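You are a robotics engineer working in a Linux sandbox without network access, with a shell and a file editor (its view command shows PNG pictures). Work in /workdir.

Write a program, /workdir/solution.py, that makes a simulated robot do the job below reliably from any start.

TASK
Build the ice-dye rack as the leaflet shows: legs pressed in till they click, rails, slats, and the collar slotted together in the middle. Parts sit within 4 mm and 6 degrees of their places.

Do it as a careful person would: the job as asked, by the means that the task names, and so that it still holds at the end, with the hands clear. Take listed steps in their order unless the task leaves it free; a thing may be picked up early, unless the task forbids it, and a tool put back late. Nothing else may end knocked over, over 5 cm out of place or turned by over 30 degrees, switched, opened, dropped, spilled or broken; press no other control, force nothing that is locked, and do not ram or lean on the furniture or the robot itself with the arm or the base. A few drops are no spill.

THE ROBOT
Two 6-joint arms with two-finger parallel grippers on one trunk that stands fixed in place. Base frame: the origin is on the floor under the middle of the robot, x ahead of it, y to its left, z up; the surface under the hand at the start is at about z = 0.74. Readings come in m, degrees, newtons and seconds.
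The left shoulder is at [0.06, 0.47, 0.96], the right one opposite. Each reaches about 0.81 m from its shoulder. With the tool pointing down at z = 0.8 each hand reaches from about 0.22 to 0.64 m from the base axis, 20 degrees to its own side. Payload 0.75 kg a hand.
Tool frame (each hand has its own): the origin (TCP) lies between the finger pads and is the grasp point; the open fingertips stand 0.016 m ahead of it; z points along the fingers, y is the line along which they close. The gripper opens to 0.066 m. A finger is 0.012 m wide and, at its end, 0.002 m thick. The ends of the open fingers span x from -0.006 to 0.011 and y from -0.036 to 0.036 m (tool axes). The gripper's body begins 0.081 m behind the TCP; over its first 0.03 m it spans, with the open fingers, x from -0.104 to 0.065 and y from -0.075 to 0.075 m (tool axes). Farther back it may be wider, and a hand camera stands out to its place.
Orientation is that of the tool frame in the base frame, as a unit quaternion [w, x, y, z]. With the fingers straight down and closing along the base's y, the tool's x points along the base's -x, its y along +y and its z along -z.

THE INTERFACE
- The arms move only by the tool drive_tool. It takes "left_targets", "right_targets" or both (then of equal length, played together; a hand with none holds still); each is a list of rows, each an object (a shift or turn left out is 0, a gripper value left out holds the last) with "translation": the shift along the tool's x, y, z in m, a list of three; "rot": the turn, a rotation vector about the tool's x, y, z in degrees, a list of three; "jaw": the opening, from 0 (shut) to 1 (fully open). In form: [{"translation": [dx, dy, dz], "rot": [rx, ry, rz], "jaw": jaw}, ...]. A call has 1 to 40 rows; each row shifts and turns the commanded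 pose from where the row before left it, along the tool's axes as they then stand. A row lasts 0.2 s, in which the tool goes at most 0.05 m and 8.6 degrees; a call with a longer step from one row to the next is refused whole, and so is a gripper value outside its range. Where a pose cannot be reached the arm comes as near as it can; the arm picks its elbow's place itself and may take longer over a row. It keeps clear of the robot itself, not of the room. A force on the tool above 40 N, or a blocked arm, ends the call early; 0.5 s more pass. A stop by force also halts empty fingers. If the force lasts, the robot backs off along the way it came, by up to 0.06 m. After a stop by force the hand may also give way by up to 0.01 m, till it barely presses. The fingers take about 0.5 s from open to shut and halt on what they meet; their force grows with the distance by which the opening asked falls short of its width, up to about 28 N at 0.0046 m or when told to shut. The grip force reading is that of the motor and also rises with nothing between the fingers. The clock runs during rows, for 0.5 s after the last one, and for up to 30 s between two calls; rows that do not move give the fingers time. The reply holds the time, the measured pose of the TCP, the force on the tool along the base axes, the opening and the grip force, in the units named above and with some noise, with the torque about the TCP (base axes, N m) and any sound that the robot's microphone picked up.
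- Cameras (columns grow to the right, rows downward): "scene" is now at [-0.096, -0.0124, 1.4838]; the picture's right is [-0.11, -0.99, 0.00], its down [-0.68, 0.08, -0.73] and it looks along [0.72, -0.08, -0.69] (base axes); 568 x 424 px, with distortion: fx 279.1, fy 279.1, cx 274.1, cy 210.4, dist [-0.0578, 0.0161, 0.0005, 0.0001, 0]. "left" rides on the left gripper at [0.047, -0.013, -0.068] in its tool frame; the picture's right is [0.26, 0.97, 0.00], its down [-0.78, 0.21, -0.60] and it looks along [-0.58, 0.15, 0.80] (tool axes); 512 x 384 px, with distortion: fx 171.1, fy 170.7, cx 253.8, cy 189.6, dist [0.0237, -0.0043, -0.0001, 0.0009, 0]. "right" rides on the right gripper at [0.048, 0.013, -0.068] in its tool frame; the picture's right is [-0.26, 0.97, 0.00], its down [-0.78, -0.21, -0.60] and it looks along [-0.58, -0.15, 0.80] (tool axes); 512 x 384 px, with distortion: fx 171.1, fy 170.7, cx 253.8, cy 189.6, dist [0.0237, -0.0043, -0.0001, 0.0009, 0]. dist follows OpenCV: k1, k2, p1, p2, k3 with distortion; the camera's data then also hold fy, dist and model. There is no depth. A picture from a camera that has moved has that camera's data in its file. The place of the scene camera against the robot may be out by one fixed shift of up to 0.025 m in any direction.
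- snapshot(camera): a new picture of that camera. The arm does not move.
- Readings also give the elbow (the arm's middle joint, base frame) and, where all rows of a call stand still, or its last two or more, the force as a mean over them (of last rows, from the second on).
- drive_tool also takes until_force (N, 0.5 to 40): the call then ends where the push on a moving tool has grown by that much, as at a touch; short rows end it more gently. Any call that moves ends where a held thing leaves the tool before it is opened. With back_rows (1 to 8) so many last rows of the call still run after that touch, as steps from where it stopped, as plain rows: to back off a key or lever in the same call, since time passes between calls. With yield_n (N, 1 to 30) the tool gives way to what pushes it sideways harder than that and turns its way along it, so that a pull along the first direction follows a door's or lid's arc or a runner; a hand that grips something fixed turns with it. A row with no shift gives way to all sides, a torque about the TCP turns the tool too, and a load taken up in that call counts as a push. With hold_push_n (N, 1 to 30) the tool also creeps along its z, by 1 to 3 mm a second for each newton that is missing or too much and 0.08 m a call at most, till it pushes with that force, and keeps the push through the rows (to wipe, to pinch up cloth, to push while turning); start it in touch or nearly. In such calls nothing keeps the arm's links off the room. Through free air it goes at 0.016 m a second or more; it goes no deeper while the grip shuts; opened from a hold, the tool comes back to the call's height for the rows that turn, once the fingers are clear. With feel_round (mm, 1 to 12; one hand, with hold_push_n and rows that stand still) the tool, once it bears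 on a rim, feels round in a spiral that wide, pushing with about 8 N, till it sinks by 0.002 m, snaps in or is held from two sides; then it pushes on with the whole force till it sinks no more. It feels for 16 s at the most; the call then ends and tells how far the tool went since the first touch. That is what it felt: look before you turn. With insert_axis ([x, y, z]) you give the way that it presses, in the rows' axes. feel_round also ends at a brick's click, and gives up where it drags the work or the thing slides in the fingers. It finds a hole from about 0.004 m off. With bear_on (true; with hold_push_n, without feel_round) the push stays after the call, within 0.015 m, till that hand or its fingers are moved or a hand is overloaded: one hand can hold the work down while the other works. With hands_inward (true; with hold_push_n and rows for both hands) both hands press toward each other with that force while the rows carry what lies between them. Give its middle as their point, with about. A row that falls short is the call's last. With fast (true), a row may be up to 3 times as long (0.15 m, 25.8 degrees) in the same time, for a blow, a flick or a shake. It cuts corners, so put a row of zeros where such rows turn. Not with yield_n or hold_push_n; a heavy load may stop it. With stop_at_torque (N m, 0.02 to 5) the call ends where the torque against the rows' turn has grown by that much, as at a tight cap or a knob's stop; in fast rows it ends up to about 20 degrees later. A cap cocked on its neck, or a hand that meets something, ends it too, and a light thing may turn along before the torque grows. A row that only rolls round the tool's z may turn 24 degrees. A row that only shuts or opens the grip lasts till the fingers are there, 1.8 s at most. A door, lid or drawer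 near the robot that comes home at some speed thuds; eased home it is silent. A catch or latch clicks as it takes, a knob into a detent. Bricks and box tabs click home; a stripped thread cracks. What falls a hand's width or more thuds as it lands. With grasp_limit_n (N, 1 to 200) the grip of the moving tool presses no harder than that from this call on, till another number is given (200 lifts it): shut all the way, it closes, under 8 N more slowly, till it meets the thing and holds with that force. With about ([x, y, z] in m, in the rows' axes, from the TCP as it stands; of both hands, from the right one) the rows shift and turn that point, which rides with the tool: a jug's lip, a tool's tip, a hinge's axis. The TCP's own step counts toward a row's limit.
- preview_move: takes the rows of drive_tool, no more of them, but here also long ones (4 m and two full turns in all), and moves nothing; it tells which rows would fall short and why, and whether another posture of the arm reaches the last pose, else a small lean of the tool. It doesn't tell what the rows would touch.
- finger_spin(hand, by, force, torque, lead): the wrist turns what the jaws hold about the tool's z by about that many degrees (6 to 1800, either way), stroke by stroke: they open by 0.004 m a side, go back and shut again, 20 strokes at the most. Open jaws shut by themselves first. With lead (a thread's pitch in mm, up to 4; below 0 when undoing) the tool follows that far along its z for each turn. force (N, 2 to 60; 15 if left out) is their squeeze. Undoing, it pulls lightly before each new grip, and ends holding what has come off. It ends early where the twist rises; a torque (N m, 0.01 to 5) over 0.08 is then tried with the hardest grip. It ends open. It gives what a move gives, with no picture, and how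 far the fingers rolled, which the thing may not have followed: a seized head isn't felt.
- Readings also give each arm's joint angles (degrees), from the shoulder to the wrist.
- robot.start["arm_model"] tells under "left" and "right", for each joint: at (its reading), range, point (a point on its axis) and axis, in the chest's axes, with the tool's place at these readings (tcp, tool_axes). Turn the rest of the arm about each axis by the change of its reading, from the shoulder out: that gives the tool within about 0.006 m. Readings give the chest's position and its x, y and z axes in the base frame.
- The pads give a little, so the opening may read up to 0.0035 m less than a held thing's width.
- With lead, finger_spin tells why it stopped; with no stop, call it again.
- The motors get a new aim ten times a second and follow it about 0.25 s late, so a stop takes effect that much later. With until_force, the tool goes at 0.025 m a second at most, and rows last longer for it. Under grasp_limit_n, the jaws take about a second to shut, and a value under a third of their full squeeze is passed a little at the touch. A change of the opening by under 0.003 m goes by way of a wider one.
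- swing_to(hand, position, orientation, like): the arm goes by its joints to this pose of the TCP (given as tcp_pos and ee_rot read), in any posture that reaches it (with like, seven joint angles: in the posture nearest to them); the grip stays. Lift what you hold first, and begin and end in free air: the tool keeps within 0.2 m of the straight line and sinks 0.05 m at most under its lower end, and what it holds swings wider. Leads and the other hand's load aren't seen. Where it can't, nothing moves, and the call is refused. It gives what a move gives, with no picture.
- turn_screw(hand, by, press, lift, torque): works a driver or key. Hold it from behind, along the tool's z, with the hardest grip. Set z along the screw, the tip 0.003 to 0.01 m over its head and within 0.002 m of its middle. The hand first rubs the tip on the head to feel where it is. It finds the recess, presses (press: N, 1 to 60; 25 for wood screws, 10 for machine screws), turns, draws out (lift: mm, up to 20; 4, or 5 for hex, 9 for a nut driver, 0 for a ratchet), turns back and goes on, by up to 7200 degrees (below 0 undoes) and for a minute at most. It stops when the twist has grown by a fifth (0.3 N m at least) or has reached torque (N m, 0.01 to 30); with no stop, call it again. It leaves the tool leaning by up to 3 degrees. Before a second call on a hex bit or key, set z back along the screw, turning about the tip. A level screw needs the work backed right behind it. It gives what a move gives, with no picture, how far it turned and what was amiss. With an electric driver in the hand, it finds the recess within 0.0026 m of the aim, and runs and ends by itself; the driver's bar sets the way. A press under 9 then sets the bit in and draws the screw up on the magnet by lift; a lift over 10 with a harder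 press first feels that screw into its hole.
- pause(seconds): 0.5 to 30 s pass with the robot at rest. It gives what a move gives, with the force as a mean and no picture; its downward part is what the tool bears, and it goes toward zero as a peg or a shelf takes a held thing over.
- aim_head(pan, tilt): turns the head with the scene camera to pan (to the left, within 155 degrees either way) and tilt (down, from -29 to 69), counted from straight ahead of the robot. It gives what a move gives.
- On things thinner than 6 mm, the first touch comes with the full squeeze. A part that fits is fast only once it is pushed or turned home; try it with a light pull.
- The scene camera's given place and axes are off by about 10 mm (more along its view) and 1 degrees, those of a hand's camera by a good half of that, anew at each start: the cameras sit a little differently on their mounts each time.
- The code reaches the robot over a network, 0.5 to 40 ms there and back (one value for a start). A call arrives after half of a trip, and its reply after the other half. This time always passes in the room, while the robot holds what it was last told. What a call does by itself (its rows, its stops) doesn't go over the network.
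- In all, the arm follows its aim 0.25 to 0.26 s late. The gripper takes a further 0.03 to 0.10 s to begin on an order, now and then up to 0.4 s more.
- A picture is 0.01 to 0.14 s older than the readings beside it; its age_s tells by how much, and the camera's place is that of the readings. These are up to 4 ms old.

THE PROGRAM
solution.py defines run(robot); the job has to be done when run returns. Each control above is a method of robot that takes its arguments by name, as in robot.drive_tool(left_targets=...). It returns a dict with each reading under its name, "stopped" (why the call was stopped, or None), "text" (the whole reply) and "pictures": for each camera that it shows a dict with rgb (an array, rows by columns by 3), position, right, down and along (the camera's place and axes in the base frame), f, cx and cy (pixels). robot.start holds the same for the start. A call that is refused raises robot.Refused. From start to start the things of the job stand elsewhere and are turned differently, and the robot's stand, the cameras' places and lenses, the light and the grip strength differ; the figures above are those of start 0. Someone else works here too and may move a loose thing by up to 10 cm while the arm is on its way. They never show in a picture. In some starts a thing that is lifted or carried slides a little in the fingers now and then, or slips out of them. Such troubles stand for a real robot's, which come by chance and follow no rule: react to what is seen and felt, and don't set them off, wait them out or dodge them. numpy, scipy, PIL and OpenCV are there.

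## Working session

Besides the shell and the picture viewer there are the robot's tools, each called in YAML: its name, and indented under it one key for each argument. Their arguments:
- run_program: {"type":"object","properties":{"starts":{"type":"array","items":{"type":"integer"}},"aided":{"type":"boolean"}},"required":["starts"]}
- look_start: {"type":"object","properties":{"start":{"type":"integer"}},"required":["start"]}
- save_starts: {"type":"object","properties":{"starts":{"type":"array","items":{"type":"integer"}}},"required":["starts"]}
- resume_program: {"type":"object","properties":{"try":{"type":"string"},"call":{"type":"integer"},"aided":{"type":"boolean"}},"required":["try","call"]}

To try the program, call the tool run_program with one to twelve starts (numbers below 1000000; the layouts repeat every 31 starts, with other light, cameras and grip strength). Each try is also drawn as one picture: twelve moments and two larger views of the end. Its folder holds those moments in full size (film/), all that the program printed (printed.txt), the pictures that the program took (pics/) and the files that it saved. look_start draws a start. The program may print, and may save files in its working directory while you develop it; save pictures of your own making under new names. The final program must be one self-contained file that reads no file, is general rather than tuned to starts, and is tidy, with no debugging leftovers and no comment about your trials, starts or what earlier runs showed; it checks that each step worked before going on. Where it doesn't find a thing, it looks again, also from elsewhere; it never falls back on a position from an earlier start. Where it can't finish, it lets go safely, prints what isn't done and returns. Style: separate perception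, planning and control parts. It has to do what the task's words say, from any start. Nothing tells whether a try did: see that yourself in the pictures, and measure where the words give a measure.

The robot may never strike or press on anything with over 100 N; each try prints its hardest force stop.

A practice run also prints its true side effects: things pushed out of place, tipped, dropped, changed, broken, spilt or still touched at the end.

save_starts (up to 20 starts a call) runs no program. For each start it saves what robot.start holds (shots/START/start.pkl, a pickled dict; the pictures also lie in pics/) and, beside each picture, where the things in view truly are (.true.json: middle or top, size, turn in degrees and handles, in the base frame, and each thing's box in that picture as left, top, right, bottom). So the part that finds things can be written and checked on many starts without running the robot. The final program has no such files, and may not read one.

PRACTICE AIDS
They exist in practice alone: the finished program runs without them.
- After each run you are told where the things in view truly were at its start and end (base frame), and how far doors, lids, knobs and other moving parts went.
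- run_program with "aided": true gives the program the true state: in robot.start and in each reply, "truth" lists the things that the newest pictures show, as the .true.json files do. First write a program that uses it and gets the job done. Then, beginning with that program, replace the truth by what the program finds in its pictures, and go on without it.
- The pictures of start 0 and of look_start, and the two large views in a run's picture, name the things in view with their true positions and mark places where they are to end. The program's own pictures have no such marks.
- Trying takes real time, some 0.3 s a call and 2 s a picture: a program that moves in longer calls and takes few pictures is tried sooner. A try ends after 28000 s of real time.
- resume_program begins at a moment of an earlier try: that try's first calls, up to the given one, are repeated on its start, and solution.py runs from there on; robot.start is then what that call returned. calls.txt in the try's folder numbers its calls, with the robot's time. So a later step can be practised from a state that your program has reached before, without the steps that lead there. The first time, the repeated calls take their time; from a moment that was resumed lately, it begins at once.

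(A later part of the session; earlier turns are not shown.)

```bash
cd /workdir; cat src/g_plan.py src/h_control.py
```

```text
# ======================================================================================
# Planning, part 1: where the parts belong, and the ways to hold them
# ======================================================================================
class Seat:
    """A place T for a part, in the frame of base: the pan, or None for the room.

    The part is free above the height entry and guided below the height guided; step counts as on the leaflet.
    """

    def __init__(self, kind, T, base=None, step=0, entry=0.0, guided=0.0):
        self.kind, self.T, self.base, self.step, self.entry, self.guided = kind, T, base, step, entry, guided


def leaflet_seats(pan):
    steps = [('leg', itertools.product((-105, 105), (-68, 68)), 29.5, 0, 13.4, 9),
             ('rail', [(0, -68), (0, 68)], 60.7, 0, 12.3, 8),
             ('slat', [(36 * k, 0) for k in range(-2, 3)], 69.7, 90, 8, 4),
             ('long wall', [(0, -46), (0, 46)], 95.7, 0, 0, 0),
             ('short wall', [(-66, 0), (66, 0)], 95.7, 90, 40, 35)]
    return [Seat(kind, flat_pose(x * MM, y * MM, z * MM, yaw * DEG), pan, step, entry * MM, guided * MM)
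            for step, (kind, places, z, yaw, entry, guided) in enumerate(steps, 2) for x, y in places]


@functools.lru_cache(maxsize=None)
def symmetries(kind):
    """The turns that leave a part looking the same."""
    return np.array([flat_pose(0, 0, 0, a * DEG) for a in range(0, 360, 15 if kind == 'leg' else 180)])


class Grasp:
    """The tool's pose T in a part's frame, the direction it comes from, and the width between the fingers."""

    def __init__(self, T, approach, width, cost=0.0):
        self.T, self.approach, self.width, self.cost = T, approach, width, cost


def grasp_family(approach, closing, width, depth, sites):
    """Grasps through each site at several leans, with the fingertips' lowest corner depth mm beyond the site."""
    upright = np.array([cross(closing, approach), closing, approach]).T
    for site, lean in itertools.product(sites, np.arange(-45, 46, 15) * DEG):
        R = upright @ rot(EY * lean)
        advance = (depth - 8 * abs(math.sin(lean))) / math.cos(lean)
        origin = np.array(site) + R @ (-2, 0, advance - 16)
        off_centre = norm(np.array(site) - approach * (site @ approach)) / 70
        yield Grasp(pose(origin * MM, R), approach, width, 0.6 * (lean / (45 * DEG)) ** 2 + 0.7 * off_centre ** 2)


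@functools.lru_cache(maxsize=None)
def grasps_for(kind):
    """Every grasp of a kind of part, for each side that it may rest on."""
    def along(places, z=0.0):
        return [np.array([x, 0, z]) for x in sorted({sign * x for x in places for sign in (1, -1)})]

    families = {
        'leg': [(-EZ, EY, 18, 13, [EZ * 8]), (EX, EY, 18, 6.5, [EZ * z for z in (-24, -12, 0, 12)])],
        'slat': [(-EZ, EY, 12, 4, along((0, 20, 40, 52)))],
        'rail': [(-EZ, EY, 18, 4, along((0, 18, 36, 54, 72), -4)), (EZ, EY, 18, 6, along((18, 54))),
                 (EY, EZ, 22, 6, along((18, 54)))],
        'long wall': [(-EZ, EY, 10, 10, along((0, 20, 40), 8)), (EZ, EY, 10, 10, along((0, 45), -8)),
                      (EY, EZ, 40, 3, along((0, 22, 44)))],
        'short wall': [(-EZ, EY, 10, 8, along((0, 15, 30, 58), 10)), (EZ, EY, 10, 10, along((0, 25), -8)),
                       (EY, EZ, 40, 3, along((0, 24)))],
        'pan': [(-EZ, EY, 2.4, 6, [np.array([x, 98.6, 4]) for x in (-60, -30, 0, 30, 60)]),
                (-EZ, EX, 2.4, 6, [np.array([133.5, y, 4]) for y in (-30, 0, 30)])]}
    return [grasp for family in families[kind] for grasp in grasp_family(*family)]


# ======================================================================================
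# Planning, part 2: reach, clearance, and the choice of hands and grasps
# ======================================================================================
HOVER = 45 * MM
HANDOVER_COST, RELAY_COST, DRAG_COST = 2.0, 2.0, 1.5
OPENINGS = ((22, 0.0), (11, 0.3))


class Way:
    """One way for a hand to hold a part at a pose: the grasp, the symmetry it is turned by, the room around it."""

    def __init__(self, hand, grasp, symmetry, cost, opening=0.0):
        self.hand, self.grasp, self.symmetry, self.cost, self.opening = hand, grasp, symmetry, cost, opening

    def tool(self, T):
        return T @ self.symmetry @ self.grasp.T

    def backed_off(self, T, gap):
        return shifted(self.tool(T), -gap * (T @ self.symmetry)[:3, :3] @ self.grasp.approach)


class Spot:
    """All ways for one hand to hold a part that rests at T. Clearance is worked out only when asked for.

    To pick the part the hand comes straight down; to place it, it also has to reach lift higher.
    """

    def __init__(self, planner, hand, part, T, grasps, lift=None):
        self.planner, self.hand, self.part, self.T, self.grasps = planner, hand, part, T, grasps
        self.turns = symmetries(part.kind)
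        frames = T @ self.turns
        tools = frames[None] @ np.array([g.T for g in grasps])[:, None]
        raised = tools + pose(EZ * (lift or 0.01)) - np.eye(4)
        down = np.array([g.approach for g in grasps]) @ frames[:, 2, :3].T < -0.85 if lift is None else tools[..., 2, 2] < -0.58
        self.costs = np.maximum(planner.strain(hand, tools), planner.strain(hand, raised))
        self.costs[~down | (np.abs(tools[..., 2, 1]) > (0.14 if part.kind == 'leg' else 0.5))] = np.inf
        self.bounds, self.known = self.costs.min(1), {}

    def best(self, index):
        """The cheapest clear way with that grasp, or None."""
        if index not in self.known:
            best, grasp = None, self.grasps[index]
            for turn in np.argsort(self.costs[index]):
                cost = self.costs[index, turn]
                if not cost < (best.cost if best else np.inf):
                    break
                way = Way(self.hand, grasp, self.turns[turn], cost)
                for extra, price in OPENINGS:
                    room = self.planner.room(way.tool(self.T), min(66, grasp.width + extra), self.part)
                    total = cost + price + 1.5 * ramp(room, 8 * MM, 1.5 * MM)
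                    if room > 1.5 * MM and total < (best.cost if best else np.inf):
                        best = Way(self.hand, grasp, self.turns[turn], total, min(66, grasp.width + extra))
                    if room > 8 * MM:
                        break
            self.known[index] = best
        return self.known[index]


class Held:
    """Stands in for a Spot once the part is in the hand: there is just the one grasp."""

    def __init__(self, hand, grasp):
        self.hand, self.grasps, self.bounds = hand, [grasp], np.zeros(1)

    def best(self, index):
        return Way(self.hand, self.grasps[index], np.eye(4), 0.0)


class Plan:
    """Pick by one way and place by another; with a handover, the part meets the taker at the pose meeting."""

    def __init__(self, cost, seat=None, pick=None, place=None, taker=None, meeting=None):
        self.cost, self.seat, self.pick, self.place, self.taker, self.meeting = cost, seat, pick, place, taker, meeting


NO_PLAN = Plan(np.inf)


def cheapest(plans):
    return min(plans, key=lambda plan: plan.cost, default=NO_PLAN)


class Planner:
    SPINE = np.array([[0.002, 0, 0.008, 1], [0, 0, -0.03, 1], [0, 0, -0.105, 1], [0, 0, -0.2, 1]])
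    GIRTH = np.array([0.008, 0.026, 0.07, 0.045])

    def __init__(self, belief):
        self.belief = belief
        self.mishaps = collections.Counter()

    def strain(self, hand, tools):
        """How awkward tool poses are for an arm; infinite where it can't take them."""
        arm = self.belief.arms[hand]
        q = arm.rough_reading(tools, self.belief.error(hand))
        outward = np.sin(q[..., 1] + arm.UPPER_LEAN) * np.sin(q[..., 0]) * arm.links[0] * np.sign(arm.shoulder[1])
        cost = (ramp(q[..., 2], 62 * DEG, 31 * DEG) ** 2 + ramp(q[..., 4], 35 * DEG, 18 * DEG)
                + 0.3 * (q[..., 3] / math.pi) ** 2 + 0.3 * (q[..., 5] / math.pi) ** 4
                + (hand == 'left') * 3 * ramp(outward, -0.02, 0.02))
        inside = ((q > arm.limits[:, 0] + 6 * DEG) & (q < arm.limits[:, 1] - 6 * DEG)).all(-1)
        return np.where(inside & (q[..., 2] > 31 * DEG) & (q[..., 4] > 18 * DEG), cost, np.inf)

    def gap_to_things(self, shape, T, without, beyond):
        """The gap between a shape and everything on the table; the table and the board count a little farther."""
        belief = self.belief
        lowest = float((shape.wire @ T[2, :3]).min() + T[2, 3])
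        board = belief.pose(belief.board)
        gap = min(beyond, lowest - TABLE + 6 * MM, distance(shape, T, LEAFLET, board, beyond + 0.01) - 0.01)
        bodies = [(belief.board.shape, board, 6 * MM), (FITTINGS, board, 3 * MM)]
        bodies += [(part.shape, belief.pose(part), 0) for part in belief.things() if part not in without]
        for other, placed, grace in bodies:
            if lowest - (other.corners @ placed[2, :3]).max() - placed[2, 3] < beyond:
                gap = min(gap, distance(shape, T, other, placed, beyond) + grace)
        return gap

    def room(self, tool, opening, part):
        return self.gap_to_things(make_gripper(round(opening)), tool, [part], 9 * MM)

    def goal(self, seat):
        return self.belief.pose(seat.base) @ seat.T

    def spots(self, part, T):
        return [Spot(self, hand, part, T, grasps_for(part.kind)) for hand in HANDS]

    def direct(self, part, sources, seat):
        """The cheapest plan in which one hand takes the part from one of the sources to the seat."""
        best = NO_PLAN
        for source in sources:
            target = Spot(self, source.hand, part, self.goal(seat), source.grasps, seat.entry + 0.008)
            prices = np.array([g.cost + self.mishaps[part, g] for g in source.grasps])
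            bounds = source.bounds + target.bounds + prices
            for index in np.argsort(bounds):
                if not bounds[index] < best.cost:
                    break
                place = target.best(index)
                pick = place and source.best(index)
                if pick and pick.cost + place.cost + prices[index] < best.cost:
                    best = Plan(pick.cost + place.cost + prices[index], seat, pick, place)
        return best

    def transfer(self, part, sources, seat):
        """As direct, or by way of the other hand."""
        best = self.direct(part, sources, seat)
        for source in sources:
            if best.cost > HANDOVER_COST:
                target = Spot(self, OTHER[source.hand], part, self.goal(seat), grasps_for(part.kind), seat.entry + 0.008)
                best = self._by_handover(part, source, target, seat, best)
        return best

    def relay(self, part, sources, seat):
        """A plan that stands the part where a new grasp takes it on to the seat; its cost is that of both moves."""
        best = NO_PLAN
        middle = np.array([0.38, self.goal(seat)[1, 3] / 2])
        for price, place in itertools.islice(self.free_places(part, np.eye(3), middle), 14):
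            if RELAY_COST + price > best.cost:
                break
            first = self.direct(part, sources, place)
            if RELAY_COST + price + first.cost < best.cost:
                first.cost += RELAY_COST + price + self.direct(part, self.spots(part, place.T), seat).cost
                best = cheapest([best, first])
        return best

    def aside(self, part, sources, near, keep_out=()):
        """A plan that sets the part down on the board close to near, upright if that can be."""
        keep_out = [apply(self.belief.pose(self.belief.pan), self.belief.pan.shape.corners), *keep_out]
        for R in RESTING[part.kind]:
            best = NO_PLAN
            for price, place in itertools.islice(self.free_places(part, R, near, keep_out), 25):
                if price > best.cost:
                    break
                plan = self.direct(part, sources, place)
                if price + plan.cost < best.cost:
                    best = Plan(price + plan.cost, place, plan.pick, plan.place)
            if best.pick:
                return best
        return NO_PLAN

    def free_places(self, part, R, near, keep_out=()):
        """Prices and seats, cheapest first, at which the part, turned by R, rests on the board or in the pan."""
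        belief, cell, origin = self.belief, 0.004, np.array([0.1, -0.8])
        board, pan = belief.pose(belief.board), belief.pose(belief.pan)

        def cover(outlines):
            mask = np.zeros((400, 200), np.uint8)
            for points in outlines:
                cv2.fillConvexPoly(mask, cv2.convexHull(np.round((points[:, :2] - origin) / cell).astype(np.int32)), 1)
            return mask

        def depth(mask, points):
            return sample(cv2.distanceTransform(mask, cv2.DIST_L2, 3), (points - origin) / cell) * cell

        outlines = [apply(board, hull) for hull in FITTINGS.hulls + LEAFLET.hulls] + [apply(pan, hull) for hull in belief.pan.shape.hulls[:-1]]
        outlines += [apply(belief.pose(p), p.shape.corners) for p in belief.things() if p not in (part, belief.pan)]
        length, width, height = np.abs(R) @ part.shape.half
        x, y, yaw = (a.ravel() for a in np.meshgrid(np.arange(0.25, 0.72, 0.012), np.arange(-0.56, 0.5, 0.012),
                                                    np.arange(0, 180, 15 if length > width else 180) * DEG))
        centres = np.c_[x, y]
        spines = centres[:, None] + np.c_[np.cos(yaw), np.sin(yaw)][:, None] * np.linspace(-1, 1, 9)[:, None] * (length - width)
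        clear = depth(1 - cover(outlines + list(keep_out)), spines).min(1) - width
        borne = depth(cover([apply(board, belief.board.shape.corners)]), spines[:, 1:-1]).min(1) > width + 0.006
        prices = 1.5 * ramp(clear, 0.035, 0.012) + 2 * np.linalg.norm(centres - near, axis=1)
        prices[~borne | (clear < 0.012)] = np.inf
        while np.isfinite(prices.min()):
            i = prices.argmin()
            in_pan = (np.abs(apply(inv(pan), (x[i], y[i], pan[2, 3]))) < belief.pan.shape.half).all()
            floor = pan[2, 3] + PAN_FLOOR if in_pan else pan[2, 3] - belief.pan.shape.half[2]
            yield prices[i], Seat(part.kind, flat_pose(x[i], y[i], floor + height, yaw[i]) @ pose(R=R))
            prices[(np.linalg.norm(centres - centres[i], axis=1) < 0.04) & (np.abs(wrap(2 * (yaw - yaw[i]))) < 70 * DEG)] = np.inf

    def in_the_way(self, T):
        """The loose parts that the pan would sweep up on its way to T."""
        belief = self.belief
        stations = [blend(belief.pose(belief.pan), T, share) for share in (0.25, 0.5, 0.75, 1)]
        return [part for part in belief.loose()
                if min(distance(part.shape, belief.pose(part), belief.pan.shape, at) for at in stations) < 8 * MM]

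    def pan_place(self, seats):
        """Where on the board the pan should stand so that the arms reach its open seats with ease."""
        belief, pan = self.belief, self.belief.pan
        now, board = belief.pose(pan), belief.pose(belief.board)
        supply = {kind: 'left' if sum(belief.pose(p)[1, 3] for p in belief.loose(kind)) > 0 else 'right' for kind in COUNTS}

        def effort(T, seat):
            part, grasps = belief.of_kind(seat.kind)[0], grasps_for(seat.kind)[:7 if seat.kind == 'leg' else None]
            prices = np.array([grasp.cost for grasp in grasps])
            return min(8, *((Spot(self, hand, part, T @ seat.T, grasps, seat.entry + 0.008).bounds + prices).min()
                            + 1.2 * (hand != supply[seat.kind]) for hand in HANDS))

        best = sum(effort(now, seat) for seat in seats), now
        for shift in itertools.product(np.arange(-0.18, 0.1, 0.02), np.arange(-0.12, 0.13, 0.015), [0]):
            T = shifted(now, shift)
            on_board = (np.abs(apply(inv(board) @ T, pan.shape.corners)[:, :2]) < belief.board.shape.half[:2] + 0.008).all()
            if on_board and T[0, 3] < 0.52 and all(distance(pan.shape, blend(now, T, share), FITTINGS, board) > least
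                                                  for share, least in ((1, 6 * MM), (0.5, 0))):
                cost = DRAG_COST + 8 * norm(shift) + len(self.in_the_way(T)) * 0.7 + sum(effort(T, seat) for seat in seats)
                best = min(best, (cost, T), key=lambda item: item[0])
        return best[1]

    def _by_handover(self, part, source, target, seat, best):
        givers, takers = np.flatnonzero(np.isfinite(source.bounds)), np.flatnonzero(np.isfinite(target.bounds))
        if not len(givers) or not len(takers):
            return best
        turns = symmetries(part.kind)
        a = (np.array([source.grasps[i].T for i in givers]) @ self.SPINE.T)[:, :3]
        b = (turns[None] @ np.array([target.grasps[i].T for i in takers])[:, None] @ self.SPINE.T)[..., :3, :]
        apart = np.linalg.norm(a[:, None, None, :, :, None] - b[None, :, :, :, None, :], axis=3)
        apart = (apart - self.GIRTH[:, None] - self.GIRTH).min((-1, -2))
        prices = [np.array([spot.bounds[i] + spot.grasps[i].cost + self.mishaps[part, spot.grasps[i]] for i in rows])
                  for spot, rows in ((source, givers), (target, takers))]
        bounds = HANDOVER_COST + prices[0][:, None, None] + prices[1][None, :, None] + 1.5 * ramp(apart, 0.04, 0.0)
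        bounds[apart < -0.006] = np.inf
        checks = 0
        for flat in np.argsort(bounds, axis=None):
            i, j, k = np.unravel_index(flat, bounds.shape)
            if not bounds[i, j, k] < best.cost or checks > 250:
                break
            pick = source.best(givers[i])
            place = pick and target.best(takers[j])
            if not place:
                continue
            cost = bounds[i, j, k] + pick.cost - source.bounds[givers[i]] + place.cost - target.bounds[takers[j]]
            taker = Way(target.hand, place.grasp, turns[k], 0.0, place.grasp.width + 20)
            if cost < best.cost:
                checks += 1
                price, meeting = self._meeting(part, pick, taker)
                if cost + price < best.cost:
                    best = Plan(cost + price, seat, pick, place, taker, meeting)
        return best

    def _meeting(self, part, giver, taker):
        """The price and the pose of the best place in the air at which both hands can hold the part."""
        held, coming = giver.grasp.T, taker.tool(np.eye(4))
        side = unit(held[:3, 2] - coming[:3, 2]) * (-1 if giver.hand == 'left' else 1)
        common = held[:3, 2] + coming[:3, 2]
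        common = unit(common if norm(common) > 0.05 else cross(side, held[:3, 1] + 0.01))
        if norm(cross(side, common)) < 0.9:
            return np.inf, None
        frame = np.array([cross(side, -common), side, -common])
        poses = np.array([pose((x, 0, 0.97), rot(EY * -pitch * DEG) @ frame) for x in (0.34, 0.4) for pitch in (0, 25, 50, 75)])
        backed = taker.backed_off(np.eye(4), HOVER)
        costs = self.strain(giver.hand, poses @ held) + np.maximum(*(self.strain(taker.hand, poses @ T) for T in (coming, backed)))
        if not np.isfinite(costs.min()):
            return np.inf, None
        shapes = make_gripper(round(giver.grasp.width + 20)), make_gripper(round(taker.opening))
        leaving = shifted(held, -HOVER / 2 * giver.grasp.approach)
        gap = min(distance(shapes[0], A, shapes[1], B, 0.03)
                  for A, B in ((held, coming), (held, blend(coming, backed, 0.5)), (leaving, coming)))
        return (np.inf if gap < 7 * MM else costs.min() + 1.5 * ramp(gap, 0.025, 0.007)), poses[costs.argmin()]

    def route(self, hand, q_goal):
        """Joint readings that lead a hand and its load to q_goal, raised on the way as far as needed."""
        belief = self.belief
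        arm, q_now, error = belief.arms[hand], belief.q[hand], belief.error(hand)
        bodies = [(make_gripper(2 * round(belief.gap[hand] / MM / 2)), np.eye(4))]
        bodies += [(part.shape, part.local) for part in belief.parts if part.parent == hand and not part.lost]
        other = make_gripper(66), belief.pose(OTHER[hand])
        count = int(np.clip(np.abs(q_goal - q_now).max() / (6 * DEG), 3, 16))
        best = np.inf, None
        for lift in np.array([0, 3, 6, 10, 14, 19, 25]) * DEG:
            corners = [arm.raised(q_now, lift), arm.raised(q_goal, lift)]
            cost = lift / DEG * 0.01
            for q in np.linspace(*corners, count + 1)[1:-1]:
                tool = arm.true_pose(q, error)[0]
                gap = min(min(self.gap_to_things(shape, tool @ T, [], 0.03), distance(shape, tool @ T, *other, 0.03))
                          for shape, T in bodies)
                cost += ramp(gap, 0.028, -0.01) ** 2 * 5
                if cost > best[0]:
                    break
            best = min(best, (cost, corners * int(lift > 0) + [q_goal]), key=lambda item: item[0])
            if best[0] < lift / DEG * 0.01 + 0.03:
                break
        return best[1]


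# ======================================================================================
# Control: soft joints, with friction fed forward and the rest corrected from the readings
# ======================================================================================
FULL_OPENING = 66.0


class Motion:
    """Drives the hands to true poses. Openings are in mm."""
    LAG_MIDDLE = np.array([0, -0.6, 0.1, 0, -0.1, 0]) * DEG
    LAG_SWING = np.array([0.1, 1.4, 0.35, 0.25, 0.25, 0.25]) * DEG

    def __init__(self, robot, belief):
        self.robot, self.belief, self.reply = robot, belief, robot.start
        self.aim = {hand: read_pose(robot.start, hand) for hand in HANDS}
        self.goal = dict(belief.q)
        self.side = {hand: np.zeros(6) for hand in HANDS}
        self.trim = {hand: np.zeros(6) for hand in HANDS}

    def _rows_to(self, hand, T):
        """Rows that take the commanded pose to T."""
        start, rows = self.aim[hand], []
        span = difference(T, start)
        count = max(1, math.ceil(max(norm(span[:3]) / 0.048, norm(span[3:]) / (8.4 * DEG))))
        for i in range(count):
            reached = blend(start, T, (i + 1) / count)
            step, self.aim[hand] = inv(self.aim[hand]) @ reached, reached
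            rows.append({'translation': step[:3, 3].tolist(), 'rot': (rotvec(step[:3, :3]) / DEG).tolist()})
        return rows

    def _rows_along(self, hand, path, pace):
        """Rows through a list of joint readings, at about pace metres a row."""
        arm, rows = self.belief.arms[hand], []
        for q in path:
            poses = [arm.forward(between) for between in np.linspace(self.goal[hand], q, 4)]
            spans = [difference(b, a) for a, b in zip(poses, poses[1:])]
            count = max(1, math.ceil(3 * max(max(norm(s[:3]) / pace, norm(s[3:]) / (7.5 * DEG)) for s in spans)))
            for between in np.linspace(self.goal[hand], q, count + 1)[1:]:
                self.side[hand] = (self.side[hand] + (between - self.goal[hand]) / (0.5 * DEG)).clip(-1, 1)
                self.goal[hand] = between
                lag = self.LAG_MIDDLE + self.LAG_SWING * self.side[hand] + self.trim[hand]
                rows += self._rows_to(hand, arm.forward(between + lag))
        return rows

    def send(self, rows, **options):
        """Plays each hand's rows; tells whether they ran to their end."""
        count = max(map(len, rows.values()))
        for first in range(0, count, 40):
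            targets = {hand + '_targets': (own + [{}] * count)[first:min(count, first + 40)] for hand, own in rows.items()}
            self.reply = self.robot.drive_tool(**targets, **options)
            self.belief.read(self.reply)
            if self.reply['stopped']:
                for hand in rows:
                    self.restart(hand)
                return False
        return True

    def restart(self, hand):
        """After a stop, the command is taken to stand where the hand is."""
        self.aim[hand], self.goal[hand] = read_pose(self.reply, hand), self.belief.q[hand]
        self.trim[hand] = np.zeros(6)

    def follow(self, paths, opening=None, rest=1, pace=0.04):
        """Takes one hand or both through lists of joint readings."""
        rows = {hand: self._rows_along(hand, path, pace) + [{}] * rest for hand, path in paths.items()}
        if opening is not None:
            for own in rows.values():
                own[len(own) // 2] = dict(own[len(own) // 2], jaw=min(1.0, opening / FULL_OPENING))
        return self.send(rows)

    def joints(self, hand, T):
        return self.belief.arms[hand].reading_for(T, self.belief.error(hand))

    def line(self, hand, T, opening=None, rest=0, pace=0.015):
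        """A straight move."""
        start = self.belief.arms[hand].true_pose(self.goal[hand], self.belief.error(hand))[0]
        count = max(1, math.ceil(norm(T[:3, 3] - start[:3, 3]) / pace))
        path = [self.joints(hand, blend(start, T, (i + 1) / count)) for i in range(count)]
        return self.follow({hand: path}, opening, rest)

    def steer(self, hand, T, gain=0.5, rest=0):
        """A short move that also makes up for what the joints missed of the last one."""
        self.trim[hand] = (self.trim[hand] + gain * (self.goal[hand] - self.belief.q[hand])).clip(-1.2 * DEG, 1.2 * DEG)
        return self.line(hand, T, rest=rest)

    def forget_trim(self, hand):
        self.trim[hand] = np.zeros(6)

    def grip(self, hand, opening):
        """Sets the fingers and returns the opening that they reach."""
        self.send({hand: [{'jaw': min(1.0, opening / FULL_OPENING)}]})
        return self.belief.gap[hand] / MM

    def rest(self, hand, rows=1):
        return self.send({hand: [{}] * rows})

    def heard(self, word):
        return word in self.reply['text'].lower()
```

```bash
cd /workdir; cat src/i_job.py src/z_debug.py; cat tmp/p1.py tmp/lk.py tmp/off.py
```

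```text
# ======================================================================================
# The job
# ======================================================================================
def tool_pose(hand, x, y, z, inward=0, pitch=0):
    """A pose on the hand's own side, with the fingers turned inward and pitched forward from straight down."""
    side = 1 if hand == 'left' else -1
    return pose((x, side * y, z), rot(EZ * -side * inward * DEG) @ rot(EY * -pitch * DEG) @ TOOL_DOWN)


def miss(shape, T, goal):
    """How far the corners of a shape at T lie beside and above their places at goal."""
    offsets = apply(T, shape.corners) - apply(goal, shape.corners)
    return float(np.linalg.norm(offsets[:, :2], axis=1).max()), float(offsets[:, 2].mean())


class Builder:
    PARKED = (0.27, 0.40, 0.98)
    SURVEY = [(0.34, 0.30, 0.96, 0, 0), (0.50, 0.31, 0.94, 0, 15), (0.44, 0.08, 0.94, 20, 15)]

    def __init__(self, robot):
        self.robot, self.belief = robot, Belief(robot.start)
        self.motion, self.planner = Motion(robot, self.belief), Planner(self.belief)
        self.steps = leaflet_steps()
        self.grasp = None

    # ---- looking -------------------------------------------------------------------
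    def shoot(self, camera):
        return self.robot.snapshot(camera=camera)['pictures'][camera]

    def study(self, camera, data, parts, search=()):
        view = View(self.belief, camera, data)
        if camera in HANDS:
            view.align()
        view.track(parts)
        for kind in search:
            view.detect(kind)
        return view

    def look(self, hand, *first):
        """A close look: the parts named, then the pan and the nearest others."""
        belief, here = self.belief, self.belief.pose(hand)[:3, 3]
        others = [p for p in belief.parts[2:] if not p.lost and p not in first and p.parent not in HANDS]
        others.sort(key=lambda p: norm(belief.pose(p)[:3, 3] - here))
        return self.study(hand, self.shoot(hand), list(first) + [belief.pan] * (belief.pan not in first) + others[:3])

    def overview(self):
        self.park(*HANDS)
        self.study('scene', self.shoot('scene'), self.belief.parts, COUNTS)

    def survey(self):
        self.robot.aim_head(pan=0, tilt=50)
        self.overview()
        for place in self.SURVEY:
            for group in [HANDS] if place[1] > 0.2 else [HANDS[:1], HANDS[1:]]:
                goals = {hand: tool_pose(hand, *(place if hand in group else self.PARKED)) for hand in HANDS}
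                self.motion.follow({hand: [self.motion.joints(hand, T)] for hand, T in goals.items()}, FULL_OPENING, rest=2)
                for hand, data in [(hand, self.shoot(hand)) for hand in group]:
                    self.study(hand, data, self.belief.parts, list(COUNTS)[1:])

    # ---- moving --------------------------------------------------------------------
    def travel(self, hand, T, opening=None):
        self.motion.forget_trim(hand)
        return self.motion.follow({hand: self.planner.route(hand, self.motion.joints(hand, T))}, opening)

    def park(self, *hands):
        goals = {hand: self.motion.joints(hand, tool_pose(hand, *self.PARKED)) for hand in hands}
        paths = {hand: self.planner.route(hand, q) for hand, q in goals.items() if norm(q - self.belief.q[hand]) > 8 * DEG}
        if paths:
            self.motion.follow(paths)

    def widest(self, tool, part, least):
        """The fingers open as far as there is room, for the camera's sake."""
        return next((o for o in (FULL_OPENING, 48) if o > least and self.planner.room(tool, o, part) > 8 * MM), least)

    def settle(self, hand, tool, shape, offset, tolerance, tries=4):
        """Steers until a shape that rides at offset from the tool is where tool() wants it."""
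        for _ in range(tries):
            beside, above = miss(shape, self.belief.pose(hand) @ offset, tool() @ offset)
            if beside < tolerance and abs(above) < 2 * MM:
                return True
            self.motion.steer(hand, tool())
        return False

    # ---- taking --------------------------------------------------------------------
    def take(self, part, way):
        """Closes a hand on the part, looking twice on the way. Fails if the part isn't as the plan had it."""
        belief, motion, hand = self.belief, self.motion, way.hand
        planned = belief.pose(part)

        def tool(gap):
            return way.backed_off(belief.pose(part), gap)

        def as_planned():
            change = difference(belief.pose(part), planned)
            return not part.lost and norm(change[:3]) < 12 * MM and norm(change[3:]) < 10 * DEG

        self.travel(hand, tool(0.07), self.widest(tool(0.06), part, way.opening))
        self.look(hand, part)
        if not as_planned():
            return False
        motion.line(hand, tool(0.018), way.opening, rest=1)
        self.look(hand, part)
        if not as_planned():
            motion.line(hand, way.backed_off(planned, 0.07), pace=0.03)
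            return False
        motion.steer(hand, tool(0.008))
        motion.steer(hand, tool(0.001))
        self.settle(hand, lambda: tool(0), part.shape, inv(tool(0)) @ belief.pose(part), 2.5 * MM, 2)
        short = norm(belief.pose(hand)[:3, 3] - tool(0)[:3, 3])
        if short < 4 * MM and abs(motion.grip(hand, 0) - way.grasp.width + 1.5) < 3.5:
            return True
        motion.grip(hand, way.opening)
        motion.line(hand, tool(0.07), pace=0.03)
        belief.loosen(part, belief.wander(part))
        return False

    def hold(self, part, way):
        """The closed fingers centre and square the part; along them it stays as it was."""
        belief = self.belief
        nominal = inv(way.tool(np.eye(4)))
        change = difference(inv(belief.pose(way.hand)) @ belief.pose(part) @ inv(nominal), np.eye(4))
        local = nudged(np.eye(4), change * (1, 0, 1, 0, 1, 0)) @ nominal
        arm = lever(local[:3, 3])
        belief.put(part, local, arm @ spread(np.array([1.0, 0.3, 1.0]), np.array([0.8, 1.5, 0.8])) @ arm.T, way.hand)
        self.grasp = Grasp(None, way.symmetry[:3, :3] @ way.grasp.approach, way.grasp.width)

    def still_held(self, part):
        """Whether the fingers still stand on the part; if not, it counts as lost below the hand."""
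        hand = part.parent
        if hand in HANDS and self.belief.gap[hand] / MM < self.grasp.width - 5:
            self.belief.attach(part, None)
            part.lost = True
            self.motion.grip(hand, FULL_OPENING)
        return part.parent in HANDS

    def pick_up(self, part, way):
        self.park(OTHER[way.hand])
        if not self.take(part, way):
            return False
        self.hold(part, way)
        self.motion.forget_trim(way.hand)
        self.motion.line(way.hand, shifted(self.belief.pose(way.hand), EZ * 0.06), pace=0.02)
        return self.still_held(part)

    def hand_over(self, part, plan):
        belief, motion, giver, grasp = self.belief, self.motion, part.parent, self.grasp
        self.travel(giver, plan.meeting @ inv(part.local))
        motion.steer(giver, plan.meeting @ inv(part.local), rest=2)
        if not self.still_held(part):
            return False
        belief.loosen(part, 0.1 * belief.wander(part))
        if not self.take(part, plan.taker):
            self.park(plan.taker.hand)
            return False
        away = -belief.pose(part)[:3, :3] @ grasp.approach
        self.hold(part, plan.taker)
        motion.grip(giver, grasp.width + 20)
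        motion.line(giver, shifted(belief.pose(giver), away * 0.06), pace=0.02)
        self.park(giver)
        return self.still_held(part)

    # ---- placing -------------------------------------------------------------------
    def deliver(self, part, seat):
        """Takes the held part to a seat, by way of the other hand if need be, and lets go of it there."""
        for _ in range(5):
            if not self.still_held(part):
                return False
            self.grasp.T = inv(part.local)
            plan = self.planner.transfer(part, [Held(part.parent, self.grasp)], self.goal(seat), seat.entry + 0.008)
            if plan is None:
                break
            if plan.taker:
                self.hand_over(part, plan)
            elif self.lower(part, plan.place, seat):
                self.release(part, plan.place)
                return True
        return False

    def goal(self, seat):
        return self.belief.pose(self.belief.pan) @ seat.T

    def lower(self, part, way, seat):
        """Lines the part up over its seat and lets it down. If it doesn't get home, it is lifted clear again."""
        belief, motion, hand = self.belief, self.motion, way.hand

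        def tool(height):
            return shifted(self.goal(seat) @ way.symmetry @ inv(part.local), EZ * height)

        def height():
            return miss(part.shape, belief.pose(part), self.goal(seat) @ way.symmetry)[1]

        self.travel(hand, tool(seat.entry + 0.04))
        if not self.still_held(part):
            return False
        belief.loosen(part, 0.1 * belief.wander(part))
        self.look(hand, belief.pan, part)
        motion.line(hand, tool(seat.entry + 0.012))
        motion.steer(hand, tool(seat.entry + 0.008), rest=1)
        self.look(hand, belief.pan, part)
        motion.steer(hand, tool(seat.entry + 0.004))
        self.settle(hand, lambda: tool(seat.entry + 0.003), part.shape, part.local, 1.1 * MM, 6)
        for level in np.arange(seat.entry, seat.guided - 0.001, -0.003):
            motion.steer(hand, tool(level), gain=0.4)
        motion.line(hand, tool(-0.004), pace=0.005, rest=1)
        if part.kind == 'leg':
            self.press(part, way, seat, tool, height)
        if height() < 2.5 * MM:
            return True
        motion.forget_trim(hand)
        motion.line(hand, tool(seat.entry + 0.04), pace=0.01)
        return False

    def press(self, part, way, seat, tool, height):
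        pass

    def release(self, part, way):
        belief, motion, hand = self.belief, self.motion, way.hand
        motion.line(hand, belief.pose(hand))
        belief.attach(part, belief.pan)
        belief.loosen(part, 0.1 * belief.wander(part))
        belief.loosen(belief.pan, 0.02 * belief.wander(belief.pan))
        motion.grip(hand, way.opening)
        motion.forget_trim(hand)
        above = shifted(belief.pose(hand), EZ * 0.06)
        motion.line(hand, above, pace=0.015)
        motion.follow({hand: []}, FULL_OPENING, rest=2)
        self.look(hand, belief.pan, part)

    def off_seat(self, part, seat):
        """The shift and the turn that lie between a part and its seat."""
        own = inv(self.goal(seat)) @ self.belief.pose(part)
        turn = angle_between(own[:3, 2], EZ) if part.kind == 'leg' else min(norm(rotvec((own @ S)[:3, :3])) for S in symmetries(part.kind))
        return own[:3, 3], turn

    def fill(self, seat):
        belief = self.belief
        for attempt in range(6):
            loose = [p for p in belief.of_kind(seat.kind) if not p.lost and p.seat is None]
            plans = [(self.planner.transfer(p, self.planner.spots(p, belief.pose(p)), self.goal(seat), seat.entry + 0.008), p) for p in loose]
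            plans = [(plan.cost + (p.sightings < 2), plan, p) for plan, p in plans if plan]
            if not plans:
                return False
            _, plan, part = min(plans, key=lambda item: item[0])
            if not self.pick_up(part, plan.pick):
                if part.lost:
                    self.study(plan.pick.hand, self.shoot(plan.pick.hand), [], [seat.kind])
                continue
            if self.deliver(part, seat):
                part.seat = seat
                self.off_seat(part, seat)
                return True
            return False
        return False


# ---------------- debug layer (never part of the final program) ----------------
import pickle, time, os
np.set_printoptions(precision=1, suppress=True, linewidth=200)
KIND={'drip pan':'pan','notched rail':'rail','rack slat':'slat','rack leg':'leg','long collar wall':'long wall','short collar wall':'short wall'}
class Dbg:
    f=None; n=0; b=None; depth=0; truth=None; calls=[]
def say(*a):
    if Dbg.f is None: Dbg.f=open('debug.txt','w',buffering=1)
    print('%6.1f %4.0f'%(Dbg.b.motion.reply['t'] if Dbg.b else 0,time.process_time()),' '*Dbg.depth,*a,file=Dbg.f)
def name(x):
    if isinstance(x,Part): return '%s%d'%(x.kind[:2],(x.rows.start-66)//6)
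    if isinstance(x,Way):
        G=x.grasp.T; return '%s[site %s lean %.0f open %.0f c%.1f]'%(x.hand[0],G[:3,3]*1000,math.degrees(math.asin(np.clip(cross(x.grasp.approach,G[:3,2])@G[:3,1],-1,1))),x.opening,x.cost)
    if isinstance(x,Seat): return 'seat(%s %.0f %.0f)'%(x.kind,*(x.T[:2,3]*1000))
    if isinstance(x,Plan): return 'plan c%.1f %s%s -> %s'%(x.cost,name(x.pick),' HANDOVER' if x.taker else '',name(x.place))
    if isinstance(x,np.ndarray): return str(x[:3,3]*1000) if x.shape==(4,4) else str(x*1000)
    if isinstance(x,(tuple,list)): return '('+' '.join(map(name,x))+')'
    if isinstance(x,float): return '%.4g'%x
    return '' if callable(x) else str(x)
def traced(cls,fn,quiet=False):
    if not hasattr(cls,fn): return
    orig=getattr(cls,fn)
    def wrapper(self,*a,**k):
        if not quiet: say('>',fn,*[name(x) for x in a])
        Dbg.depth+=1
        try: r=orig(self,*a,**k)
        finally: Dbg.depth-=1
        if r is not None or quiet: say('<',fn,*([name(x) for x in a] if quiet else []),'=',name(r))
        return r
    setattr(cls,fn,wrapper)
for fn in 'fill pick_up take hand_over deliver lower press release survey search arrange_pan drag_pan put_aside set_down review finish'.split(): traced(Builder,fn)
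for fn in 'off_seat choose'.split(): traced(Builder,fn,True)
traced(Motion,'grip',True)
_init=Builder.__init__
def init(self,robot):
    _init(self,robot); Dbg.b=self; os.makedirs('looks',exist_ok=True)
    pickle.dump({k:v for k,v in robot.start.items()},open('looks/start.pkl','wb'))
Builder.__init__=init
def state(b):
    e,P,parts=b.errors.copy(),b.P.copy(),[dict(vars(p)) for p in b.parts]
    for d in parts:
        d.pop('shape'); d['parent']=b.parts.index(d['parent']) if isinstance(d['parent'],Part) else d['parent']
        d['seat']=d['seat'] and {k:v for k,v in vars(d['seat']).items() if k!='base'}
    return e,P.astype(np.float64),parts,dict(b.q),dict(b.gap),dict(b.seen_at)
_shoot=Builder.shoot
def shoot(self,camera):
    r=self.robot.snapshot(camera=camera); Dbg.truth=r.get('truth'); return r['pictures'][camera]
Builder.shoot=shoot
_study=Builder.study
def study(self,camera,data,parts,search=()):
    b=self.belief; Dbg.n+=1
    ok,png=cv2.imencode('.png',np.asarray(data['rgb'],np.uint8))
    pickle.dump((state(b),camera,dict(data,rgb=png),[b.parts.index(p) for p in parts],list(search),Dbg.truth),open('looks/%03d.pkl'%Dbg.n,'wb'))
    before={p:inv(b.pose(camera))@b.pose(p) for p in parts if p.local is not None and camera in HANDS}
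    v=_study(self,camera,data,parts,search); out=[]
    for p,m in v.matches.items():
        txt='%s:%.2f/%.1f%s'%(name(p),m.score,m.seen,'' if m.good else ' LOST' if p.lost else ' bad')
        if p in before and p in parts[:2]:
            d=difference(inv(b.pose(camera))@b.pose(p),before[p]); txt+=' d%s %s'%(d[:3]*1000,d[3:]/DEG)
        out.append(txt)
    say('look',Dbg.n,camera,' '.join(out))
    return v
Builder.study=study
_send=Motion.send
def send(self,rows,**o):
    r=_send(self,rows,**o); b=self.belief; rep=self.reply
    Dbg.calls.append({k:v for k,v in rep.items() if k not in('truth','pictures')}|{'aim':dict(self.aim),'goal':dict(self.goal),'rows':{h:len(x) for h,x in rows.items()},'opt':o})
    if rep['stopped']: say('STOPPED',rep['stopped'])
    txt=rep['text'].lower()
    for w in('sound','heard','microphone'):
        if w in txt: i=txt.index(w); say('SOUND',rep['text'][max(0,i-10):i+100].replace('\n',' | ')); break
    return r
Motion.send=send
_steer=Motion.steer
def steer(self,hand,T,*a,**k):
    r=_steer(self,hand,T,*a,**k); d=difference(self.belief.pose(hand),T)
    say('steer z%.1f err'%(T[2,3]*1000),d[:3]*1000,d[3:]/DEG,'F',np.array(self.reply[hand+'_ft_force'])); return r
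Motion.steer=steer
def dump(): pickle.dump(Dbg.calls,open('calls.pkl','wb'))
# offline planner run on true layouts
exec(open('/workdir/tmp/off.py').read())
np.set_printoptions(precision=0,suppress=True)
def truth_belief(s):
    start=pickle.load(open(f'/workdir/shots/{s}/start.pkl','rb')); b=Belief(start)
    rows=open('/workdir/tmp/table.txt').read().split('== start ')[s+1].split('\n')[1:]
    import re
    slats=[]
    for r in rows:
        m=re.match(r'\s+(.*?)\s+\[(.*?)\] yaw\s+(\S+) tilt\s+(\S+)',r)
        if not m or m[1] not in KIND: continue
        kind=KIND[m[1]]; c=np.array(eval(m[2])); yaw=float(m[3])*DEG; tilt=float(m[4])
        R=rot(EZ*(yaw+(kind=='slat')*math.pi/2))
        if kind=='leg' and tilt>45: R=R@QUARTER_Y
        elif tilt>45 and kind!='slat': R=R@QUARTER_X
        p=next(p for p in b.of_kind(kind) if p.lost); b.put(p,pose(c,R),np.zeros((6,6))); p.lost=False; p.sightings=3
        if kind=='slat' and abs(abs(yaw/DEG)-90)<0.6: slats.append(c)
    xs=[round(c[0]-0.057,3) for c in slats]; bx=min((0.45,0.5,0.55),key=lambda v:-sum(abs(x-v)<0.0015 for x in xs))
    ys=[c[1] for c in slats if abs(c[0]-0.057-bx)<0.0015]
    by=max((-0.135,-0.085,-0.035,0.015,0.065),key=lambda v:sum(any(abs(y-v-0.19-0.045*k)<0.0015 for k in range(5)) for y in ys))
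    b.put(b.board,pose((bx,by,BOARD_TOP)),np.zeros((6,6))); b.board.lost=False
    return b
def lean(w): G=w.grasp.T; return math.degrees(math.asin(np.clip(cross(w.grasp.approach,G[:3,2])@G[:3,1],-1,1)))
def show(p,k): return '%s%s%s%.1f'%(k[:2],p.pick.hand[0],'>H' if p.taker else '>R' if p.seat.base is None else ':',p.cost)
if __name__=='__main__' and sys.argv[0].endswith('p1.py'):
  for s in map(int,sys.argv[1:]):
    b=truth_belief(s); pl=Planner(b); seats=leaflet_seats(b.pan); t=time.time(); out=[]
    T=pl.pan_place(seats); now=b.pose(b.pan); block=pl.in_the_way(T) if T is not now else []
    out.append('board%s pan%s move%s'%(b.pose(b.board)[:2,3]*1000,now[:2,3]*1000,(T-now)[:2,3]*1000)); t1=time.time()-t
    for p in block:
        keep=[np.vstack([apply(X,b.pan.shape.corners) for X in (now,T)])]
        plan=pl.aside(p,pl.spots(p,b.pose(p)),b.pose(p)[:2,3],keep)
        if plan.pick: out.append('A'+show(plan,p.kind)); b.shift(p,plan.seat.T)
        else: out.append('A-FAIL-'+p.kind)
    if T is not now:
        plan=pl.direct(b.pan,pl.spots(b.pan,now),Seat('pan',T)); out.append('drag%.1f'%plan.cost); b.shift(b.pan,T)
    for step in range(2,7):
        open_=[x for x in seats if x.step==step]
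        for _ in range(12):
            if not open_: break
            loose=b.loose(open_[0].kind)
            if not loose: out.append('NOPART'); break
            mid=np.mean([b.pose(p)[:3,3] for p in loose],0)
            seat=max(open_,key=lambda x:norm(pl.goal(x)[:3,3]-mid))
            src={p:pl.spots(p,b.pose(p)) for p in loose}
            plans={p:pl.direct(p,src[p],seat) for p in loose}
            if cheapest(plans.values()).cost>HANDOVER_COST: plans={p:pl.transfer(p,src[p],seat) for p in loose}
            if cheapest(plans.values()).cost>HANDOVER_COST+2: plans={p:cheapest([plans[p],pl.relay(p,src[p],seat)]) for p in loose}
            p=min(plans,key=lambda p:plans[p].cost); plan=plans[p]
            if not plan.pick: out.append('FAIL-%s%s'%(seat.kind,[(b.pose(p)[:2,3]*1000,[np.isfinite(x.bounds).sum() for x in src[p]]) for p in loose])); open_.remove(seat); continue
            out.append(show(plan,p.kind)); b.shift(p,pl.goal(plan.seat))
            if plan.seat is seat: p.seat=seat; open_.remove(seat)
    print(s,' '.join(out),'| %.0f+%.0fs'%(t1,time.time()-t-t1),flush=True)
# usage: lk.py RUNDIR N [N...]  replays looks and draws overlays.  env: S scale, BOX=x0,y0,x1,y1, PRE=1 (before update), G gamma, RAW=1
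exec(open('/workdir/tmp/off.py').read())
def load(run,n):
    start=pickle.load(open(f'/workdir/runs/{run}/looks/start.pkl','rb'))
    st,camera,data,idx,search,truth=pickle.load(open(f'/workdir/runs/{run}/looks/{n:03d}.pkl','rb'))
    b=Belief(start); e,P,parts,q,gap,seen=st
    b.errors,b.P,b.q,b.gap,b.seen_at=e,P,q,gap,seen
    for p,d in zip(b.parts,parts):
        d=dict(d); d['parent']=b.parts[d['parent']] if isinstance(d['parent'],int) else d['parent']
        if d['seat']:
            s=Seat.__new__(Seat); vars(s).update(d['seat']); d['seat']=s
        vars(p).update(d)
    b._cache={}
    data=dict(data,rgb=cv2.imdecode(data['rgb'],1))
    return b,camera,data,[b.parts[i] for i in idx],search,truth
def nm(x): return '%s%d'%(x.kind[:2],(x.rows.start-66)//6)
def replay(run,n):
    b,camera,data,parts,search,truth=load(run,n)
    v=View(b,camera,data)
    if not os.environ.get('PRE'):
        if camera in HANDS: v.align()
        v.track(parts)
        for k in search: v.detect(k)
    return b,v,truth
if __name__=='__main__' and sys.argv[0].endswith('lk.py'):
    ims=[]; box=os.environ.get('BOX'); box=box and [int(x) for x in box.split(',')]
    for n in map(int,sys.argv[2:]):
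        b,v,truth=replay(sys.argv[1],n)
        print(n,v.name,' '.join('%s:%.2f/%.1f%s'%(nm(p),m.score,m.seen,'' if m.good else '!') for p,m in v.matches.items()))
        S=int(os.environ.get('S',2)); G=float(os.environ.get('G',1))
        if os.environ.get('RAW'): ims.append(draw(v.picture,[],flip=v.name!='scene',scale=S,box=box,gamma=G))
        ims.append(overlay(v,S,box,G))
    grid(ims,int(os.environ.get('C',2)))
import os; os.environ['OMP_NUM_THREADS']=os.environ['OPENBLAS_NUM_THREADS']='1'
import resource; resource.setrlimit(resource.RLIMIT_DATA,(1400<<20,1400<<20))
import sys,pickle,json,time,glob
for f in sorted(glob.glob('/workdir/src/[a-w]_*.py')): exec(compile(open(f).read(),f,'exec'))
np.set_printoptions(precision=2,suppress=True,linewidth=200)
KIND={'drip pan':'pan','notched rail':'rail','rack slat':'slat','rack leg':'leg','long collar wall':'long wall','short collar wall':'short wall'}
def draw(pic,items,flip=True,scale=2,box=None,gamma=1.0):
    im=cv2.resize((255*(pic.rgb/255)**gamma).astype(np.uint8)[:,:,::-1],None,fx=scale,fy=scale,interpolation=cv2.INTER_CUBIC).copy()
    for uv,col in items:
        for u in uv: cv2.circle(im,(int(round((u[0]+0.5)*scale*16-8)),int(round((u[1]+0.5)*scale*16-8))),10,col,-1,cv2.LINE_AA,4)
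    if box: im=im[box[1]*scale:box[3]*scale,box[0]*scale:box[2]*scale]
    return im[::-1,::-1].copy() if flip else im
def grid(ims,cols,out='/workdir/tmp/a.png'):
    ims=list(ims); h=max(i.shape[0] for i in ims); w=max(i.shape[1] for i in ims)
    ims=[np.pad(i,((0,h-i.shape[0]),(0,w-i.shape[1]),(0,0))) for i in ims]
    while len(ims)%cols: ims.append(ims[0]*0)
    cv2.imwrite(out,np.vstack([np.hstack(ims[i:i+cols]) for i in range(0,len(ims),cols)]))
def overlay(v,scale=2,box=None,gamma=1.0):
    it=[]
    for p in v.belief.parts:
        if p.local is None: continue
        e=Edges(v.picture,p.shape,v.inward@v.belief.pose(p),v.in_front(p.shape,v.belief.pose(p),v._blockers(p)),v.cover,spacing=3)
        m=v.matches.get(p); it.append((e.uv,(0,0,255) if p.lost else (0,255,0) if m and m.good else (0,255,255) if m else (255,255,0)))
    return draw(v.picture,it,flip=v.name!='scene',scale=scale,box=box,gamma=gamma)
def compare(b,truth):
    """errors of the belief against truth (mm), and the truth things that are missed"""
    out=[];missed=[];used=set()
    pairs=np.array([b.pose(p)[:3,3]-t['centre'] for t in truth if t['name'] in KIND for p in b.parts if p.kind==KIND[t['name']] and not p.lost] or [np.zeros(3)])
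    votes=(np.linalg.norm(pairs[:,None,:2]-pairs[None,:,:2],axis=2)<0.012)*(np.linalg.norm(pairs[:,:2],axis=1)<0.07)[:,None]
    off=pairs[votes[votes.sum(1).argmax()]].mean(0) if votes.any() else np.zeros(3)
    for t in truth:
        if t['name'] not in KIND: continue
        c=[(norm(b.pose(p)[:2,3]-off[:2]-t['centre'][:2]),i,p) for i,p in enumerate(b.parts) if p.kind==KIND[t['name']] and not p.lost and i not in used]
        if not c or min(c)[0]>0.035: missed.append((KIND[t['name']],t['centre'][:2],t['tilt'])); continue
        _,i,p=min(c); used.add(i); T=b.pose(p); tilt=math.degrees(math.acos(np.clip(T[2,2],-1,1)))
        out.append((p,(T[:3,3]-t['centre']-off)*1000,0 if p.kind=='slat' else tilt-t['tilt']))
    false=[(p.kind,b.pose(p)[:3,3].round(3).tolist()) for i,p in enumerate(b.parts) if i and not p.lost and i not in used]
    compare.off=off
    return out,missed,false
```

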